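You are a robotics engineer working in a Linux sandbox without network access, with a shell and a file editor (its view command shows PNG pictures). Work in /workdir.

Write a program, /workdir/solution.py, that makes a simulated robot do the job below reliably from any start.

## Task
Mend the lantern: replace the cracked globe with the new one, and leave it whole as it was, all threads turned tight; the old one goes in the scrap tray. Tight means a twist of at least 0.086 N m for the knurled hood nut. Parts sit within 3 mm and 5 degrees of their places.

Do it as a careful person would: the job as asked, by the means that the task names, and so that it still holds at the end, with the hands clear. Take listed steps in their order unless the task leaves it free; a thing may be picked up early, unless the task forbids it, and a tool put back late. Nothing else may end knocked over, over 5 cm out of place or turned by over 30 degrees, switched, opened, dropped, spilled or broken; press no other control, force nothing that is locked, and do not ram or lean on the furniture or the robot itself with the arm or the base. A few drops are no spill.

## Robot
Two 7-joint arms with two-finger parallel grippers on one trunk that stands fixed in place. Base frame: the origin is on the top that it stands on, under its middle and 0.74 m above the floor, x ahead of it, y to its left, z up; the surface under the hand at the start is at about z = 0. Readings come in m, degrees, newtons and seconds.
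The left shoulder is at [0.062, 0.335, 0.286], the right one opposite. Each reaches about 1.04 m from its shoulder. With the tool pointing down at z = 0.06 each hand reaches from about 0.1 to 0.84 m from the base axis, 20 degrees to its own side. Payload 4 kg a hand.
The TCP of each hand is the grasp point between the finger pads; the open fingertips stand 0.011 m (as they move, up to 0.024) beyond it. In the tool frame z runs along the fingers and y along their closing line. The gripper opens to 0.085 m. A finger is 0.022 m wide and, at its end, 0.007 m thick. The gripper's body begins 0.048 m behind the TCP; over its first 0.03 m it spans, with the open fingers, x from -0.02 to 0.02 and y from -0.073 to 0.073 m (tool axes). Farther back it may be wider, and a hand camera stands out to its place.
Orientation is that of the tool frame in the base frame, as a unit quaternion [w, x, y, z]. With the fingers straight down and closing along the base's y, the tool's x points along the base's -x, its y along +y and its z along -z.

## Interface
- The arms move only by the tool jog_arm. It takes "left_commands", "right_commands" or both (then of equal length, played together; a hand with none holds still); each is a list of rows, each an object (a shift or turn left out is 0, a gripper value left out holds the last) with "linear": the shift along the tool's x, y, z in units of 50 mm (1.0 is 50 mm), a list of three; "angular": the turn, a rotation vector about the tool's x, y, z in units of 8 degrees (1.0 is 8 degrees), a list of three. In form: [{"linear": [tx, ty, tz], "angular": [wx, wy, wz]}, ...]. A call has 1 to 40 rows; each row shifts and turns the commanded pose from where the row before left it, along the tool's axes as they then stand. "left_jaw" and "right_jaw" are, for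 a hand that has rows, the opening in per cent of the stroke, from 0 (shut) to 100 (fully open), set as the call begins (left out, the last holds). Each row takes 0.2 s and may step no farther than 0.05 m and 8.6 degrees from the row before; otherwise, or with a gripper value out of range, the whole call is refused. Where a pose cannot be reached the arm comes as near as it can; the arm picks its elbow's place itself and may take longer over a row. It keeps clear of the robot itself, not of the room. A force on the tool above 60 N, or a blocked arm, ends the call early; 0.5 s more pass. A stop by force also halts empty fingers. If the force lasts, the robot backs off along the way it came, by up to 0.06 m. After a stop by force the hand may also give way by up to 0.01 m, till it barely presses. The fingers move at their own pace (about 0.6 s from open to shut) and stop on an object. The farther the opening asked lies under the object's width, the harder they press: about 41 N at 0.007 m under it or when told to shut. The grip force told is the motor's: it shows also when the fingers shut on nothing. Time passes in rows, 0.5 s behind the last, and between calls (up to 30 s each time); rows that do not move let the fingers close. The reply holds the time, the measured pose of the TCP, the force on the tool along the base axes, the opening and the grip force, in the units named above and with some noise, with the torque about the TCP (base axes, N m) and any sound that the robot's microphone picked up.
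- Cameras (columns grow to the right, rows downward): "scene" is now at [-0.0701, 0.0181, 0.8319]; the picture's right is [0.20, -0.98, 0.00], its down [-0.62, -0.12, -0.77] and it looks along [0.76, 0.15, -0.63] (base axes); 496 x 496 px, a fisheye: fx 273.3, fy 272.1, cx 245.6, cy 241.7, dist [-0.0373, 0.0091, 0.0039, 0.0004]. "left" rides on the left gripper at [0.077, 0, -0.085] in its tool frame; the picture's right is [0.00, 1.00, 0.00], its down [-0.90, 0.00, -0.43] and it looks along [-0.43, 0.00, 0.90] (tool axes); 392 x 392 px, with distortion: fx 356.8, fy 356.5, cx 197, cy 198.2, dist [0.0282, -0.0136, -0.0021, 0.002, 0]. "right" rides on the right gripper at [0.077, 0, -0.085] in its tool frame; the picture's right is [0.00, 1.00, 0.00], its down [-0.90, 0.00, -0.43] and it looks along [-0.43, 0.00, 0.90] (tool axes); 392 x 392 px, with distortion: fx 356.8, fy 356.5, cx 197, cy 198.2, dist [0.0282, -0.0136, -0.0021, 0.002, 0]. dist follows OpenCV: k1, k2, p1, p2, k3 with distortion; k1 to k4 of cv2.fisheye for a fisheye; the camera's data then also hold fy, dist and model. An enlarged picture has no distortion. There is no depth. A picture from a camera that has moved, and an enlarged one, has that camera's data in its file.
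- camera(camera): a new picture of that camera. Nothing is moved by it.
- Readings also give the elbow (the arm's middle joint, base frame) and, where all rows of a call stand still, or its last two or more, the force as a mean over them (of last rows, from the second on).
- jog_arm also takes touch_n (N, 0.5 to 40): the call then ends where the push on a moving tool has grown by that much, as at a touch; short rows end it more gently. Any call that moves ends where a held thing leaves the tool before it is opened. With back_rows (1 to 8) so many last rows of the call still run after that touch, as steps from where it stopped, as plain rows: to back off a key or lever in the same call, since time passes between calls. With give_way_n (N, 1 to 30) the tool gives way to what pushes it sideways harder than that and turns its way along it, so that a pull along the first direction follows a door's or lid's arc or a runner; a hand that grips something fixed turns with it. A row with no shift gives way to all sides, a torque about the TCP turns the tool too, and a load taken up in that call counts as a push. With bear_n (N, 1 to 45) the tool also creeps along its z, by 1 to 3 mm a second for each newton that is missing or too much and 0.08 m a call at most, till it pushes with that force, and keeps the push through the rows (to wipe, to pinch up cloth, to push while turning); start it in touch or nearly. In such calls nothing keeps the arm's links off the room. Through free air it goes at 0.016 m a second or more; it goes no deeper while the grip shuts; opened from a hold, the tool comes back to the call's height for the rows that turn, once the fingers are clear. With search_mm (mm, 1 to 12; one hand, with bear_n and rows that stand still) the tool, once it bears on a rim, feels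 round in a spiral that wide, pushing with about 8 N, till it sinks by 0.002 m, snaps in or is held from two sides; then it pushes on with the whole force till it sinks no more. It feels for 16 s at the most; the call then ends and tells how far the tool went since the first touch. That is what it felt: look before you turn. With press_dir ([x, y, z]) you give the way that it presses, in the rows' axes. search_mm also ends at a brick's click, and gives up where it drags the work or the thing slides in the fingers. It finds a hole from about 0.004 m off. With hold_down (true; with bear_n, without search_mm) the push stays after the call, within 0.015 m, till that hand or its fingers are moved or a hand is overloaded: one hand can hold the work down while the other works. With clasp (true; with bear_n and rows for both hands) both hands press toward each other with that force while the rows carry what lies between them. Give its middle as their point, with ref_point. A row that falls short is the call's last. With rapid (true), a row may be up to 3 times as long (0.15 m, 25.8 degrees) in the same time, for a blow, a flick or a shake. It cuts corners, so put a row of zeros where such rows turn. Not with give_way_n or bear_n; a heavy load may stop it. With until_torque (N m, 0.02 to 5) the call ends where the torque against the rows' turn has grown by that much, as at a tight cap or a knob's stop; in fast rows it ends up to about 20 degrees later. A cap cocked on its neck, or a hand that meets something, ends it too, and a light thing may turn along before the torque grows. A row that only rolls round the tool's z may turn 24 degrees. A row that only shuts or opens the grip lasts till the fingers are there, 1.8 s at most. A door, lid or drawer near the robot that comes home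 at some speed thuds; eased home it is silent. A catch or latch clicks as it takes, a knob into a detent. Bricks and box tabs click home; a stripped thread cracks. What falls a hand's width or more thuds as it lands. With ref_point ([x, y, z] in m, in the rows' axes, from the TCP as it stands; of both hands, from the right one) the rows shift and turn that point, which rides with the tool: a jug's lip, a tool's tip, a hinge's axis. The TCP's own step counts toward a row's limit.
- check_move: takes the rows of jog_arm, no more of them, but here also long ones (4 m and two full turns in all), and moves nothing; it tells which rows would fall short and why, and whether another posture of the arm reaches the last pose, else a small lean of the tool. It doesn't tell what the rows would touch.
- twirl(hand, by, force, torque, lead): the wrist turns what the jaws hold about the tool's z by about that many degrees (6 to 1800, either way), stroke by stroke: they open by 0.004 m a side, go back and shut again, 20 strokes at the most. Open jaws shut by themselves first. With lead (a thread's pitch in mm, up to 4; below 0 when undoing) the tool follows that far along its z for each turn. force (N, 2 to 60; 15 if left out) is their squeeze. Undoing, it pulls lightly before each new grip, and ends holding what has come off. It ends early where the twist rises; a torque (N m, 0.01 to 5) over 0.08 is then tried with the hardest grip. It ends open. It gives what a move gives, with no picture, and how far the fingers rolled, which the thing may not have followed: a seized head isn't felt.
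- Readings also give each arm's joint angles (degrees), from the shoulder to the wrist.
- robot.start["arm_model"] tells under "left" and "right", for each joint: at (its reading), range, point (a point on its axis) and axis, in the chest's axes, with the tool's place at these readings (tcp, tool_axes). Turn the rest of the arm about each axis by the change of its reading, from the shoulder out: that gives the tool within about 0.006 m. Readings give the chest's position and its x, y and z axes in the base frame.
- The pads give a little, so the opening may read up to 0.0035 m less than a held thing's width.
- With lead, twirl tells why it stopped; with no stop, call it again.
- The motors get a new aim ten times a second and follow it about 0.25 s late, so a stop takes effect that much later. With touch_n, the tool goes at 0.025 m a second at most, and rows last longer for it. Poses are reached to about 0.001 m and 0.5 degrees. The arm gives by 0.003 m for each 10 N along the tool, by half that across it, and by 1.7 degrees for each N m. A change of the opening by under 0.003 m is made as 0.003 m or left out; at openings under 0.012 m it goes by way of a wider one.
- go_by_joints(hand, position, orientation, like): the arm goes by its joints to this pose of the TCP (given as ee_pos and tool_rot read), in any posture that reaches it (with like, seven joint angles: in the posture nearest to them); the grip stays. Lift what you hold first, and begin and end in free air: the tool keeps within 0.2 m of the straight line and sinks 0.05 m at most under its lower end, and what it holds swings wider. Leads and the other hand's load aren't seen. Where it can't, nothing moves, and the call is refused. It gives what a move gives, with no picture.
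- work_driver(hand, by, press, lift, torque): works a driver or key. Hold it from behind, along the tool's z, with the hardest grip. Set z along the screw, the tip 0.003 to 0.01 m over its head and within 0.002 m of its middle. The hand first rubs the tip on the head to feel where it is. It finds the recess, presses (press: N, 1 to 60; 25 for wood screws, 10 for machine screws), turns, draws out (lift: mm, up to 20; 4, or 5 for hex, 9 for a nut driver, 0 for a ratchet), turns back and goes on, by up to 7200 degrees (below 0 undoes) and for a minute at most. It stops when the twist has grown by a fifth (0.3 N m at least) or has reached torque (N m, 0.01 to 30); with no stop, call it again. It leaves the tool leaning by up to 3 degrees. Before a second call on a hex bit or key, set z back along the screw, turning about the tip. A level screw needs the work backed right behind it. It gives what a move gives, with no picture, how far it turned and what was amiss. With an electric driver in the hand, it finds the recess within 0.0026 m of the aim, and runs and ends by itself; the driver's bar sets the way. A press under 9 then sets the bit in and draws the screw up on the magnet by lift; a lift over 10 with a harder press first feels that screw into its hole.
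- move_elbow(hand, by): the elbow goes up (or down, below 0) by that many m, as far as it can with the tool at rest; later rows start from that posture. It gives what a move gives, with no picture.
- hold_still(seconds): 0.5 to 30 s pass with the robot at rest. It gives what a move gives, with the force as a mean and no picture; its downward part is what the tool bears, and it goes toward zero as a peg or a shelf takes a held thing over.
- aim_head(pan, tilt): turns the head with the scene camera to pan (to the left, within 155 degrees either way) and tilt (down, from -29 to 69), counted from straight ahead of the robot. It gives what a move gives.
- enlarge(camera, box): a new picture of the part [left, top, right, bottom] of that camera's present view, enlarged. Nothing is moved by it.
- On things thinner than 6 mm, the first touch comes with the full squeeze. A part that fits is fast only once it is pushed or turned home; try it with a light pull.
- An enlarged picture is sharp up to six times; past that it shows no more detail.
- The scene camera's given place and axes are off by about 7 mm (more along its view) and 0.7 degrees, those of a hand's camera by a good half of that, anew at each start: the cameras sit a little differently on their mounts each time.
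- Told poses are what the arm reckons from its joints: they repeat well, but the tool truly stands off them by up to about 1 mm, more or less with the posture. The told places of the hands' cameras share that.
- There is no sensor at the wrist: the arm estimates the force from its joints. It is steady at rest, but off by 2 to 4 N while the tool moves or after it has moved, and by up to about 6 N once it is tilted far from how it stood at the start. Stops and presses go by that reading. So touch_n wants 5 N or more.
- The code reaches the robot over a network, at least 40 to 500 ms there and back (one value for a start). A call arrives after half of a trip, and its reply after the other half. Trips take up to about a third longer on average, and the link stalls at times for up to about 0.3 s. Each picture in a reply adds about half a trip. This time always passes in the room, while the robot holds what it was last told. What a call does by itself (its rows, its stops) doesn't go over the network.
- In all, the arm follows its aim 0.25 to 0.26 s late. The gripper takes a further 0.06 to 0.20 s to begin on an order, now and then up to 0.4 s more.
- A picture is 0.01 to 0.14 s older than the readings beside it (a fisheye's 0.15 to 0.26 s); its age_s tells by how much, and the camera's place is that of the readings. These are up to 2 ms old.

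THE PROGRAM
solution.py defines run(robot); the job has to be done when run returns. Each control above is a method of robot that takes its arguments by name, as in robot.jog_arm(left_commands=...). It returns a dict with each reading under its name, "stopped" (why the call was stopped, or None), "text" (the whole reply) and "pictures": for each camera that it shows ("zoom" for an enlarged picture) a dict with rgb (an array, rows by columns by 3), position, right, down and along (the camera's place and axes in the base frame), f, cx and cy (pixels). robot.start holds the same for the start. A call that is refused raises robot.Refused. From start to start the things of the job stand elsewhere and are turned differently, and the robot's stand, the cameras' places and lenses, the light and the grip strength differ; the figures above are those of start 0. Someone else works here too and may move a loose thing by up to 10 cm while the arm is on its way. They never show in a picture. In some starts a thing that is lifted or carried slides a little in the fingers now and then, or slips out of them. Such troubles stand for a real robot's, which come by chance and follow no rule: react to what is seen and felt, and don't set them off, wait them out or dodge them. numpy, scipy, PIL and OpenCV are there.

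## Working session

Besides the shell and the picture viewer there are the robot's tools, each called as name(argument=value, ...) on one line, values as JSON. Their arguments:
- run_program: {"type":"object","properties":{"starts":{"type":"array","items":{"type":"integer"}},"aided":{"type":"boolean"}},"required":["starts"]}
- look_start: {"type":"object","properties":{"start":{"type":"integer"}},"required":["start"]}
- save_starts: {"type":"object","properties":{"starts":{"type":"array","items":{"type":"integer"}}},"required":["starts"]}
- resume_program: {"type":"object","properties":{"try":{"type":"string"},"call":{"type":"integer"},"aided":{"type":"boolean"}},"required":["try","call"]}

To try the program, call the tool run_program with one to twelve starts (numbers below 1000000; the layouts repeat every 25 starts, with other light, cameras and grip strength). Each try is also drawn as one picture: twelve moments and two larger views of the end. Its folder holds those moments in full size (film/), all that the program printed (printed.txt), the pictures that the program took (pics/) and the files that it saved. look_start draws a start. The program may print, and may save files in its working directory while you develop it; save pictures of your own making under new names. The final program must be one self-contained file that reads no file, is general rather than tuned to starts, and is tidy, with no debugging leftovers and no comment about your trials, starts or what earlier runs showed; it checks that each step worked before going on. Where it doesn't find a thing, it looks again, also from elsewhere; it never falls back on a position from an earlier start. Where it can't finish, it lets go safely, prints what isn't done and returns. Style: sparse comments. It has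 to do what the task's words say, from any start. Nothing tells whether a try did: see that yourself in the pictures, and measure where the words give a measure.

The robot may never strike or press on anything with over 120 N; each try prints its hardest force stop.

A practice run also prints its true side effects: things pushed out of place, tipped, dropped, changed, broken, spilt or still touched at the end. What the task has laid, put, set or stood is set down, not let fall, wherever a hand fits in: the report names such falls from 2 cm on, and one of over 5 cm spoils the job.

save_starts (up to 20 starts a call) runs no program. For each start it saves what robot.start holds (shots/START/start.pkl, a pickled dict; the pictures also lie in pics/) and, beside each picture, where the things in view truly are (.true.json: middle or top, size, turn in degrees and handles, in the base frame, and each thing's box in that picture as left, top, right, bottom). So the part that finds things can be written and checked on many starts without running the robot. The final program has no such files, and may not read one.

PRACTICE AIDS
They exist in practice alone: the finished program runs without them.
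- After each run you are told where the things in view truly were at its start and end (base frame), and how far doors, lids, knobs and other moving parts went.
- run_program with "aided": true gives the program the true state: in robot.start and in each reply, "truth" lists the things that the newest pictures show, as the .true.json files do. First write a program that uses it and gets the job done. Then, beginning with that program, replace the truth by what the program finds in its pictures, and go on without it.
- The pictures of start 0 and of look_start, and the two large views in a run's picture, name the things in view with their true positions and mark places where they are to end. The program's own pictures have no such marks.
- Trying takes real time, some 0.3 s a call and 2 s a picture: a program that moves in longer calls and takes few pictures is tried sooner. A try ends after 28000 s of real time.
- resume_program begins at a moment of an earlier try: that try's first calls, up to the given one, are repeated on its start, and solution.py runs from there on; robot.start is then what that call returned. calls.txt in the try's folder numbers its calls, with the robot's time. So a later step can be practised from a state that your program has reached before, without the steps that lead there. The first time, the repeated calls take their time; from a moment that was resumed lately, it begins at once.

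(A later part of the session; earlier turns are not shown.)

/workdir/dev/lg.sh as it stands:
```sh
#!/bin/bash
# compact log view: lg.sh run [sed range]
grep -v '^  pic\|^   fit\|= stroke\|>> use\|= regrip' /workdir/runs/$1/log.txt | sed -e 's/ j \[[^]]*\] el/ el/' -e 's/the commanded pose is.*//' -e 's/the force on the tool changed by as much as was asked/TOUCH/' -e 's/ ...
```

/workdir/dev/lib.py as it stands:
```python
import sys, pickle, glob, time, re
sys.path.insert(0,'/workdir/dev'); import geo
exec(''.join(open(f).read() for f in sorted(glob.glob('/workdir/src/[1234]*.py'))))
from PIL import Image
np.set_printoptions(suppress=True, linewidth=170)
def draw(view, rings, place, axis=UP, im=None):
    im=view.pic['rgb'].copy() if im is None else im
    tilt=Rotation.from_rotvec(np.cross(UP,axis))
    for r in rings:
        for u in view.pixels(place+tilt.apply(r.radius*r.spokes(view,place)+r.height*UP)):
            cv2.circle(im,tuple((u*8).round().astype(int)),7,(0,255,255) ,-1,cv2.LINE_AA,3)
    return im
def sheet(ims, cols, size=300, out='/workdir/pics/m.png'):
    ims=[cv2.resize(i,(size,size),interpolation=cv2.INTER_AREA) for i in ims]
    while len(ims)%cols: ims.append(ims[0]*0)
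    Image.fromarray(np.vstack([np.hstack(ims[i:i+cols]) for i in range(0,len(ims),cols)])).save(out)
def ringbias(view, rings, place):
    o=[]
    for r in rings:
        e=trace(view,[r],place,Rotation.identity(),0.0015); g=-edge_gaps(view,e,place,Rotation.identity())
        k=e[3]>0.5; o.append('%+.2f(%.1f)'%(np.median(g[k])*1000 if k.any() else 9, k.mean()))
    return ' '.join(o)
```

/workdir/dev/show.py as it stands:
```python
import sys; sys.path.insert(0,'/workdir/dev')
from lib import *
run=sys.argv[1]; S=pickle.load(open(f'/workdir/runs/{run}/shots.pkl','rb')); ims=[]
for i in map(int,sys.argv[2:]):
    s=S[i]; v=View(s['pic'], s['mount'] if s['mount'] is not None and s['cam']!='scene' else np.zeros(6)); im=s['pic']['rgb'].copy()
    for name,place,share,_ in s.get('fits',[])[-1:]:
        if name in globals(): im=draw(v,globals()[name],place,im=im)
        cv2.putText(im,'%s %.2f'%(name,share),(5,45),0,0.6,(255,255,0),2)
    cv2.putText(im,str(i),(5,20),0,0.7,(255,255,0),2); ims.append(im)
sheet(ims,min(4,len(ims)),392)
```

```bash
cd /workdir; grep CAL runs/021_start*/log.txt | cut -c10-; dev/lg.sh 021_start222 | awk '/>> unscrew/{f=1} f' | grep -v ' j1 \| j3[0-9] \|see (NUT' | cut -c1-210 | sed -n '1,44p'; echo; dev/lg.sh 021_start206 | awk '/>> unscrew/{f=1} f' | grep 'TRUE B\|twirl\|bear' | cut -c1-190 | head -8
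```

```text
start201/log.txt:   CAL ([0.2397, 0.0094, 0.0], [-6.4092, -1.7821, 7.8083, -0.523, -0.0998, -0.0804], 0.0002)
start206/log.txt:   CAL ([0.3021, 0.1568, 0.0], [1.3394, -3.4141, -7.5888, 0.2912, -0.05, 0.0059], 0.0001)
start207/log.txt:   CAL ([0.5575, -0.0003, 0.0], [2.7924, -0.2563, -2.431, -0.5419, -0.0818, 0.0383], 0.0002)
start208/log.txt:   CAL ([0.6829, 0.0552, 0.0], [0.5303, -0.8931, -3.8595, 0.086, 0.3104, -0.2355], 0.0002)
start211/log.txt:   CAL ([0.2334, 0.3028, 0.0], [-1.095, -3.508, 1.6186, -0.1044, -0.1764, 0.0293], 0.0002)
start212/log.txt:   CAL ([0.6819, 0.1442, 0.0], [-1.4703, 2.8542, 1.2381, 0.0842, 0.0075, -0.0114], 0.0002)
start221/log.txt:   CAL ([0.393, -0.0913, 0.0], [-3.6358, 2.2192, -0.538, 0.0958, -0.0161, -0.0285], 0.0002)
start222/log.txt:   CAL ([0.6811, -0.1229, 0.0], [0.5632, -0.9448, -4.0026, -0.1997, -0.0236, 0.0018], 0.0001)
>> unscrew ()
  = see (BASE [.6811 -.1229 .0] .015) -> [.6814 -.1227 .0]
56.6 j5 ((touch_n 6)) [.6816 -.1228 .1964] [-106.0 .2] F [1.0 .4 -2.0] Tz -0.01 g 0.0605 0.1 el 0.05 
  = feel ([.6814 -.123 .1966 -106.0846 .0] .005) -> -0.0002
59.0 j3 ((right_jaw 17.65)) [.6815 -.123 .1969] [-106.0 .1] F [-0.1 -.1 -1.3] Tz 0.02 g 0.0269 38.6 el 0.05 
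62.7 j14 ((bear_n 10)) [.6816 -.1223 .1949] [-62.1 -.0] F [-5.8 .3 10.8] Tz 0.01 g 0.025 34.1 el 0.03 
64.8 j3 ((right_jaw 45.88)) [.6812 -.1223 .1947] [-62.1 -.0] F [1.6 .4 .4] Tz -0.01 g 0.039 0.1 el 0.03 
66.8 j6  [.6812 -.123 .1871] [-106.0 -.2] F [3.4 -1.5 .8] Tz -0.14 g 0.039 0.2 el 0.05 
   TRUE B[.682 -.123 .089] y-158.0 t0; G[.682 -.123 .11] y-158.0 t0; H[.682 -.123 .155] y-158.0 t0; K[.682 -.123 .175] y-129.0 t0; O[.682 -.123 .109] y-158.0 t0
81.9 twirl 0 ((by -240.0)) [.6815 -.123 .1968] [133.8 -.1] F [.7 .0 -1.0] Tz -0.14 g 0.0381 0.1 el 0.03 ['rolled: -240.0' 'strokes: 2']
   TRUE K[.682 -.123 .176] y111.0 t0
103.9 twirl 0 ((by -240.0)) [.6817 -.1233 .1975] [134.2 -.1] F [3.0 -.4 -.2] Tz -0.06 g 0.0403 0.1 el 0.04 ['rolled: -240.0' 'strokes: 2']
   TRUE K[.682 -.123 .176] y-10.0 t0
128.3 twirl 0 ((by -240.0)) [.6811 -.1224 .1979] [134.0 -.3] F [2.4 .8 -1.3] Tz 0.03 g 0.0406 0.0 el 0.04 ['rolled: -240.0' 'strokes: 2']
   TRUE K[.682 -.123 .177] y-129.0 t0
152.7 twirl 0 ((by -240.0)) [.6815 -.123 .1989] [133.6 .0] F [.9 -1.9 .1] Tz -0.05 g 0.0381 0.1 el 0.04 ['rolled: -240.0' 'strokes: 2']
   TRUE K[.682 -.123 .178] y111.0 t0
173.8 twirl 0 ((by -240.0)) [.682 -.1232 .1999] [134.4 .0] F [1.8 -.5 -1.5] Tz -0.06 g 0.0403 0.1 el 0.04 ['rolled: -240.0' 'strokes: 2']
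   TRUE K[.682 -.123 .178] y-10.0 t0
195.0 twirl 0 ((by -240.0)) [.6815 -.1226 .2009] [133.7 .2] F [2.7 .6 .3] Tz -0.19 g 0.0406 0.1 el 0.04 ['rolled: -240.0' 'strokes: 2']
   TRUE K[.682 -.123 .179] y-129.0 t0
219.1 twirl 0 ((by -240.0)) [.6815 -.1225 .2011] [133.5 .0] F [.5 1.8 .0] Tz 0.07 g 0.0381 0.2 el 0.04 ['rolled: -240.0' 'strokes: 2']
   TRUE K[.682 -.123 .18] y111.0 t0
243.2 twirl 0 ((by -240.0)) [.6816 -.1226 .2011] [134.2 .2] F [2.1 -.5 -1.2] Tz -0.07 g 0.0403 0.1 el 0.04 ['rolled: -240.0' 'strokes: 2']
   TRUE K[.682 -.123 .18] y-10.0 t0
266.0 twirl 0 ((by -240.0)) [.6818 -.1231 .202] [134.1 -.2] F [1.3 -.7 .8] Tz 0.06 g 0.0406 0.1 el 0.04 ['rolled: -240.0' 'strokes: 2']
   TRUE G[.683 -.123 .11] y-158.0 t0; H[.683 -.123 .155] y-158.0 t0; K[.682 -.123 .181] y-129.0 t0
298.8 twirl 0 ((by -240.0)) [.6839 -.1211 .2027] [132.7 -.2] F [1.7 -1.0 -.1] Tz -0.08 g 0.0384 0.0 el 0.04 ['rolled: -240.0' 'strokes: 3']
   TRUE B[.683 -.121 .089] y78.0 t0; G[.684 -.121 .11] y77.0 t0; H[.683 -.121 .155] y77.0 t0; K[.683 -.121 .181] y108.0 t0; O[.682 -.121 .109] y74.0 t0
331.3 twirl 0 ((by -240.0)) [.6847 -.121 .203] [132.8 .2] F [1.2 .1 1.4] Tz -0.03 g 0.0403 0.1 el 0.04 ['rolled: -240.0' 'strokes: 3']
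   TRUE B[.685 -.121 .089] y-57.0 t0; G[.684 -.12 .11] y-58.0 t0; H[.685 -.122 .155] y-58.0 t0; K[.685 -.121 .181] y-26.0 t0; O[.684 -.121 .109] y-65.0 t0
363.6 twirl 0 ((by -240.0)) [.6854 -.1212 .2021] [132.0 -.3] F [1.6 1.0 .3] Tz -0.06 g 0.0403 0.0 el 0.04 ['rolled: -240.0' 'strokes: 3']
   TRUE B[.685 -.121 .089] y167.0 t0; G[.686 -.121 .11] y166.0 t0; H[.685 -.121 .155] y165.0 t0; K[.685 -.121 .181] y-162.0 t0; O[.686 -.121 .109] y155.0 t0
395.6 twirl 0 ((by -240.0)) [.6854 -.1221 .2021] [133.3 -.1] F [-0.1 .2 -1.4] Tz -0.09 g 0.0403 0.0 el 0.04 ['rolled: -240.0' 'strokes: 3']
   TRUE B[.685 -.122 .089] y33.0 t0; G[.686 -.123 .11] y32.0 t0; H[.685 -.123 .155] y31.0 t0; K[.685 -.122 .181] y64.0 t0; O[.685 -.123 .109] y16.0 t0
427.7 twirl 0 ((by -240.0)) [.6857 -.1226 .2014] [132.5 .0] F [.4 1.0 1.9] Tz 0.02 g 0.04 0.1 el 0.04 ['rolled: -240.0' 'strokes: 3']
   TRUE B[.685 -.122 .089] y-103.0 t0; G[.686 -.121 .11] y-104.0 t0; H[.685 -.123 .155] y-105.0 t0; K[.685 -.122 .181] y-72.0 t0; O[.685 -.122 .109] y-122.0 t0
459.0 twirl 0 ((by -240.0)) [.6848 -.1223 .2015] [132.4 -.4] F [1.4 -.2 .5] Tz -0.12 g 0.04 0.0 el 0.04 ['rolled: -240.0' 'strokes: 3']
   TRUE B[.685 -.123 .089] y122.0 t0; G[.684 -.123 .11] y120.0 t0; H[.686 -.123 .155] y120.0 t0; K[.685 -.123 .181] y153.0 t0; O[.685 -.124 .109] y100.0 t0
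491.2 twirl 0 ((by -240.0)) [.6856 -.1225 .2029] [132.8 .2] F [2.5 -1.0 -.7] Tz -0.1 g 0.0403 0.0 el 0.04 ['rolled: -240.0' 'strokes: 3']
   TRUE B[.685 -.122 .089] y-12.0 t0; G[.685 -.121 .11] y-15.0 t0; H[.685 -.122 .155] y-15.0 t0; K[.685 -.122 .181] y19.0 t0; O[.684 -.122 .109] y-37.0 t0
523.0 twirl 0 ((by -240.0)) [.6846 -.1237 .2024] [132.8 -.1] F [.2 -.5 .9] Tz -0.1 g 0.0403 0.1 el 0.04 ['rolled: -240.0' 'strokes: 3']
   TRUE B[.685 -.124 .089] y-147.0 t0; G[.685 -.124 .11] y-150.0 t0; H[.685 -.124 .155] y-151.0 t0; K[.685 -.124 .181] y-116.0 t0; O[.685 -.124 .109] y-174.0 t0
>> back_off ()

53.4 j14 ((bear_n 10)) [.3013 .157 .1961] [-16.9 -.1] F [-4.6 -5.1 9.4] Tz 0.25 g 0.0248 32.9 el 0.00 
73.1 twirl 0 ((by -240.0)) [.3022 .1569 .1973] [178.9 -.1] F [-1.6 -.5 -2.4] Tz 0.12 g 0.0382 0.1 el 0.12 ['rolled: -240.0' 'strokes: 2']
95.4 twirl 0 ((by -240.0)) [.3028 .1567 .1975] [179.0 .0] F [-0.3 .4 -1.6] Tz 0.1 g 0.0403 0.0 el 0.12 ['rolled: -240.0' 'strokes: 2']
117.8 twirl 0 ((by -240.0)) [.3017 .1571 .1981] [178.7 -.0] F [-1.1 -.3 -1.7] Tz 0.14 g 0.0407 0.0 el 0.12 ['rolled: -240.0' 'strokes: 2']
140.1 twirl 0 ((by -240.0)) [.3018 .1568 .1993] [178.9 -.1] F [-0.4 -.2 -1.2] Tz 0.05 g 0.0382 0.0 el 0.12 ['rolled: -240.0' 'strokes: 2']
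162.3 twirl 0 ((by -240.0)) [.3022 .1569 .2003] [178.9 .1] F [-1.0 -1.3 -.9] Tz -0.04 g 0.0403 0.1 el 0.12 ['rolled: -240.0' 'strokes: 2']
184.8 twirl 0 ((by -240.0)) [.3017 .1568 .2002] [179.0 -.0] F [-0.9 .0 -.9] Tz 0.19 g 0.0407 0.0 el 0.12 ['rolled: -240.0' 'strokes: 2']
204.8 twirl 0 ((by -240.0)) [.3021 .1568 .2011] [179.1 -.2] F [-1.3 -1.0 -.6] Tz 0.23 g 0.0382 0.0 el 0.12 ['rolled: -240.0' 'strokes: 2']
```

```bash
cd /workdir && dev/lg.sh 021_start206 | awk '/>> unscrew/{f=1} f' | grep 'TRUE\|twirl\|see (NUT' | cut -c1-190 | sed -n '22,40p'; echo; dev/lg.sh 021_start222 | awk '/^266.0/{f=1} f' | sed -n 1,16p | cut -c1-170; for s in 201 207 208 211 212 221; do echo $s; dev/lg.sh 021_start$s | awk '/>> unscrew/{f=1} /^>> put/{f=0} f' | grep 'TRUE\|twirl' | tail -3 | cut -c1-190; done; grep -n 'pic' runs/021_start222/log.txt | sed -n 20,30p | tr '\n' ' '
```

```text
   TRUE K[.302 .157 .179] y-85.0 t0
  = see (NUT [.3018 .1571 .1725] .005 xyz) -> [.302 .157 .1725]
204.8 twirl 0 ((by -240.0)) [.3021 .1568 .2011] [179.1 -.2] F [-1.3 -1.0 -.6] Tz 0.23 g 0.0382 0.0 el 0.12 ['rolled: -240.0' 'strokes: 2']
   TRUE K[.302 .157 .18] y156.0 t0
  = see (NUT [.3016 .157 .1729] .005 xyz) -> [.302 .1572 .1733]
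227.4 twirl 0 ((by -240.0)) [.3022 .1568 .2022] [179.4 .0] F [-0.6 -.7 -.6] Tz 0.09 g 0.0403 0.0 el 0.12 ['rolled: -240.0' 'strokes: 2']
   TRUE G[.303 .157 .11] y-121.0 t0; H[.303 .157 .155] y-121.0 t0; K[.302 .157 .18] y35.0 t0
  = see (NUT [.3017 .1571 .1733] .005 xyz) -> [.3022 .1571 .1739]
250.2 twirl 0 ((by -240.0)) [.3017 .1571 .2032] [178.7 -.2] F [-0.1 -.6 -.9] Tz 0.13 g 0.0407 0.1 el 0.12 ['rolled: -240.0' 'strokes: 2']
   TRUE K[.302 .157 .181] y-84.0 t0
  = see (NUT [.3017 .1574 .1752] .005 xyz) -> [.3021 .1571 .1743]
280.4 twirl 0 ((by -240.0)) [.302 .1561 .2024] [177.5 .3] F [-0.2 -.1 -1.7] Tz 0.26 g 0.0385 0.0 el 0.12 ['rolled: -240.0' 'strokes: 3']
   TRUE B[.303 .156 .089] y114.0 t0; G[.303 .156 .11] y114.0 t0; H[.303 .156 .155] y114.0 t0; K[.303 .156 .181] y153.0 t0; O[.304 .156 .109] y110.0 t0
  = see (NUT [.3015 .1566 .1748] .005 xyz) -> [.3034 .156 .1744]
310.6 twirl 0 ((by -240.0)) [.3042 .1561 .2033] [177.9 .0] F [.0 -1.2 -2.2] Tz 0.17 g 0.0403 0.0 el 0.12 ['rolled: -240.0' 'strokes: 3']
   TRUE B[.304 .156 .089] y-21.0 t0; G[.304 .156 .11] y-21.0 t0; H[.304 .156 .155] y-21.0 t0; K[.304 .156 .181] y19.0 t0; O[.304 .156 .109] y-28.0 t0
  = see (NUT [.3035 .1564 .1757] .005 xyz) -> [.3041 .1561 .1743]
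340.1 twirl 0 ((by -240.0)) [.3052 .155 .2026] [177.7 .2] F [-0.5 -1.2 -1.1] Tz 0.08 g 0.0403 0.0 el 0.12 ['rolled: -240.0' 'strokes: 3']
   TRUE B[.305 .155 .089] y-156.0 t0; G[.305 .155 .11] y-157.0 t0; H[.305 .155 .155] y-157.0 t0; K[.305 .155 .181] y-117.0 t0; O[.305 .155 .109] y-167.0 t0

266.0 twirl 0 ((by -240.0)) [.6818 -.1231 .202] [134.1 -.2] F [1.3 -.7 .8] Tz 0.06 g 0.0406 0.1 el 0.04 ['rolled: -240.0' 'strokes: 2']
273.1 j31  [.6812 -.1226 .2017] [-106.3 -.0] F [.6 .0 .5] Tz -0.06 g 0.0406 0.1 el 0.04 
   TRUE G[.683 -.123 .11] y-158.0 t0; H[.683 -.123 .155] y-158.0 t0; K[.682 -.123 .181] y-129.0 t0
  = see (NUT [.6812 -.1226 .1737] .005 xyz) -> [.6818 -.1227 .1739]
274.7 j1  [.6826 -.1228 .2025] [-106.3 -.0] F [.6 -.1 -1.1] Tz -0.01 g 0.0406 0.0 el 0.03 
276.5 j1  [.6815 -.1229 .2018] [-105.8 .1] F [1.0 .3 -.8] Tz -0.01 g 0.0406 0.0 el 0.03 
298.8 twirl 0 ((by -240.0)) [.6839 -.1211 .2027] [132.7 -.2] F [1.7 -1.0 -.1] Tz -0.08 g 0.0384 0.0 el 0.04 ['rolled: -240.0' 'strokes: 3']
305.6 j30  [.6839 -.1212 .2028] [-106.0 .1] F [-0.1 1.8 -.8] Tz -0.01 g 0.0384 0.1 el 0.03 
   TRUE B[.683 -.121 .089] y78.0 t0; G[.684 -.121 .11] y77.0 t0; H[.683 -.121 .155] y77.0 t0; K[.683 -.121 .181] y108.0 t0; O[.682 -.121 .109] y74.0 t0
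  = see (NUT [.6839 -.1212 .1748] .005 xyz) -> [.6835 -.1207 .1742]
307.5 j1  [.6829 -.1204 .202] [-105.8 .1] F [-0.2 1.1 .0] Tz -0.05 g 0.0381 0.2 el 0.03 
308.6 j1  [.6841 -.1209 .2018] [-106.4 .3] F [.2 -.1 1.2] Tz -0.08 g 0.0381 0.1 el 0.03 
309.7 j1  [.6833 -.1212 .2031] [-106.0 -.3] F [1.0 -1.3 -.1] Tz -0.02 g 0.0381 0.0 el 0.03 
331.3 twirl 0 ((by -240.0)) [.6847 -.121 .203] [132.8 .2] F [1.2 .1 1.4] Tz -0.03 g 0.0403 0.1 el 0.04 ['rolled: -240.0' 'strokes: 3']
338.1 j30  [.685 -.1207 .2026] [-106.1 -.2] F [.5 .7 -.2] Tz 0.16 g 0.04 0.1 el 0.03 
   TRUE B[.685 -.121 .089] y-57.0 t0; G[.684 -.12 .11] y-58.0 t0; H[.685 -.122 .155] y-58.0 t0; K[.685 -.121 .181] y-26.0 t0; O[.684 -.121 .109] y-65.0 t0
201
230.9 twirl 0 ((by -240.0)) [.2392 .01 .2018] [53.7 -.1] F [.5 .2 -1.3] Tz -0.06 g 0.038 0.0 el 0.01 ['rolled: -240.0' 'strokes: 2']
   TRUE K[.239 .01 .18] y76.0 t0
252.2 twirl 0 ((by -240.0)) [.2389 .0089 .2081] [53.4 .3] F [-0.9 -.6 -1.5] Tz -0.14 g 0.0267 37.5 el 0.01 ['rolled: -240.0' 'strokes: 2' 'stopped: it has come off its thread and is still he
207
243.5 twirl 0 ((by -240.0)) [.5575 -.0006 .2034] [80.6 .2] F [-0.3 .4 -.8] Tz 0.02 g 0.0408 0.0 el 0.04 ['rolled: -240.0' 'strokes: 2']
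   TRUE K[.558 .0 .18] y-3.0 t0
264.6 twirl 0 ((by -240.0)) [.5572 -.0004 .2072] [80.8 -.0] F [-0.2 -.4 -.8] Tz 0.04 g 0.0252 31.8 el 0.04 ['rolled: -240.0' 'strokes: 2' 'stopped: it has come off its thread and is still he
208
271.7 twirl 0 ((by -240.0)) [.6823 .056 .2033] [90.2 .2] F [-0.1 .7 -.1] Tz -0.15 g 0.0408 0.0 el 0.01 ['rolled: -240.0' 'strokes: 2']
   TRUE K[.682 .056 .181] y-128.0 t0
291.5 twirl 0 ((by -240.0)) [.6828 .0557 .208] [90.8 .0] F [-0.8 -.1 -.6] Tz -0.08 g 0.0252 41.7 el 0.01 ['rolled: -240.0' 'strokes: 2' 'stopped: it has come off its thread and is still held
211
254.6 twirl 0 ((by -195.0)) [.2334 .3026 .203] [145.3 .0] F [-0.3 -.9 .3] Tz 0.08 g 0.038 0.0 el 0.04 ['rolled: -195.0' 'strokes: 2']
   TRUE K[.233 .302 .181] y122.0 t0
273.3 twirl 0 ((by -195.0)) [.2335 .3023 .2068] [144.9 .1] F [.7 -.7 -1.9] Tz -0.03 g 0.0267 40.1 el 0.04 ['rolled: -195.0' 'strokes: 2' 'stopped: it has come off its thread and is still hel
212
238.2 twirl 0 ((by -240.0)) [.6821 .1452 .2021] [97.9 -.1] F [-0.9 .9 1.0] Tz -0.07 g 0.0409 0.1 el 0.04 ['rolled: -240.0' 'strokes: 2']
   TRUE K[.682 .145 .18] y15.0 t0
257.9 twirl 0 ((by -240.0)) [.6819 .1447 .2085] [98.0 .0] F [.0 .0 -.7] Tz -0.16 g 0.0252 34.8 el 0.03 ['rolled: -240.0' 'strokes: 2' 'stopped: it has come off its thread and is still held']
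221
219.6 twirl 0 ((by -240.0)) [.3929 -.091 .2022] [151.2 -.1] F [1.7 .7 1.4] Tz -0.11 g 0.0403 0.1 el 0.09 ['rolled: -240.0' 'strokes: 2']
   TRUE K[.393 -.091 .18] y-172.0 t0
238.5 twirl 0 ((by -240.0)) [.3928 -.0914 .2074] [151.5 .0] F [1.1 2.0 .1] Tz -0.21 g 0.0269 43.2 el 0.09 ['rolled: -240.0' 'strokes: 2' 'stopped: it has come off its thread and is still hel
88:  pic 18 right 98:  pic 19 right 105:  pic 20 right 112:  pic 21 right 122:  pic 22 right 132:  pic 23 right 140:  pic 24 right 149:  pic 25 right 159:  pic 26 right 169:  pic 27 right 179:  pic 28 right 
```

```bash
cd /workdir && dev/lg.sh 021_start206 | awk '/^340.1/{f=1} f' | grep 'TRUE\|twirl' | sed -n 1,12p | cut -c1-200; grep -n ' 27[0-9]\.\| 29[0-9]\.' runs/021_start222/calls.txt; grep 'TRUE B' runs/021_start222/log.txt | sed -e 's/.*TRUE B\[[^]]*\] y\([-0-9.]*\) t\([0-9]*\).*K\[\([^]]*\)\] y\([-0-9.]*\) t\([0-9]*\).*/\1 \4 \2 \5/' | awk '{d=($2-$1+720)%360; printf "%d(%s,%s) ", d,$3,$4}' | cut -c1-1200; echo; grep 'bear_n' runs/021_start222/log.txt | wc -l; python3 dev/show.py 021_start222 23 24 25 26
```

```text
340.1 twirl 0 ((by -240.0)) [.3052 .155 .2026] [177.7 .2] F [-0.5 -1.2 -1.1] Tz 0.08 g 0.0403 0.0 el 0.12 ['rolled: -240.0' 'strokes: 3']
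   TRUE B[.305 .155 .089] y-156.0 t0; G[.305 .155 .11] y-157.0 t0; H[.305 .155 .155] y-157.0 t0; K[.305 .155 .181] y-117.0 t0; O[.305 .155 .109] y-167.0 t0
365.8 twirl 0 ((by -240.0)) [.3069 .1551 .2073] [177.9 .3] F [-0.6 1.0 -2.7] Tz 0.15 g 0.0252 35.9 el 0.12 ['rolled: -240.0' 'strokes: 3' 'stopped: it has come off its thread and is still held']
   TRUE B[.306 .155 .089] y-94.0 t0; G[.306 .156 .11] y-95.0 t0; H[.306 .156 .155] y-95.0 t0; K[.463 .221 .078] y-11.0 t0; O[.306 .155 .109] y-105.0 t0
   TRUE K[.461 .219 .007] y-10.0 t0
   TRUE H[.223 -.01 .082] y-95.0 t0
   TRUE H[.225 -.01 .014] y-95.0 t0
   TRUE G[.121 .141 .103] y-95.0 t0
   TRUE G[.122 .141 .034] y-95.0 t0
   TRUE O[.38 .307 .084] y-105.0 t0
   TRUE O[.379 .308 .033] y-105.0 t0
72:72 273.1 s jog_arm
73:73 273.4 s enlarge
74:74 274.7 s jog_arm
75:75 276.5 s jog_arm
76:76 298.8 s twirl
0(0,0) 29(0,0) 30(0,0) 31(0,0) 31(0,0) 31(0,0) 31(0,0) 31(0,0) 31(0,0) 31(0,0) 31(0,0) 31(0,0) 31(0,0) 31(0,0) 31(0,0) 31(0,0) 31(0,0) 31(0,0) 31(0,0) 31(0,0) 30(0,0) 31(0,0) 30(0,0) 31(0,0) 31(0,0) 31(0,0) 31(0,0) 31(0,0) 30(0,0) 30(0,0) 31(0,0) 31(0,0) 31(0,0) 31(0,0) 31(0,0) 30(0,0) 31(0,0) 31(0,0) 31(0,0) 31(0,0) 31(0,0) 31(0,0) 31(0,0) 31(0,0) 30(0,0) 31(0,0) 31(0,0) 31(0,0) 31(0,0) 31(0,0) 31(0,0) 31(0,0) 31(0,0) 31(0,0) 31(0,0) 31(0,0) 31(0,0) 31(0,0) 30(0,0) 31(0,0) 31(0,0) 31(0,0) 31(0,0) 31(0,0) 31(0,0) 31(0,0) 31(0,0) 31(0,0) 31(0,0) 31(0,0) 31(0,0) 31(0,0) 31(0,0) 31(0,0) 30(0,0) 30(0,0) 31(0,0) 31(0,0) 31(0,0) 31(0,0) 31(0,0) 30(0,0) 31(0,0) 31(0,0) 30(0,0) 31(0,0) 30(0,0) 30(0,0) 31(0,0) 31(0,0) 31(0,0) 31(0,0) 31(0,0) 31(0,0) 30(0,0) 30(0,0) 31(0,0) 31(0,0) 31(0,0) 30(0,0) 30(0,0) 30(0,0) 31(0,0) 31(0,0) 31(0,0) 31(0,0) 31(0,0) 31(0,0) 31(0,0) 31(0,0) 30(0,0) 31(0,0) 30(0,0) 31(0,0) 31(0,0) 31(0,0) 31(0,0) 31(0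,0) 31(0,0) 31(0,0) 31(0,0) 31(0,0) 31(0,0) 31(0,0) 31(0,0) 31(0,0) 31(0,0) 31(0,0) 31(0,0) 

1
```

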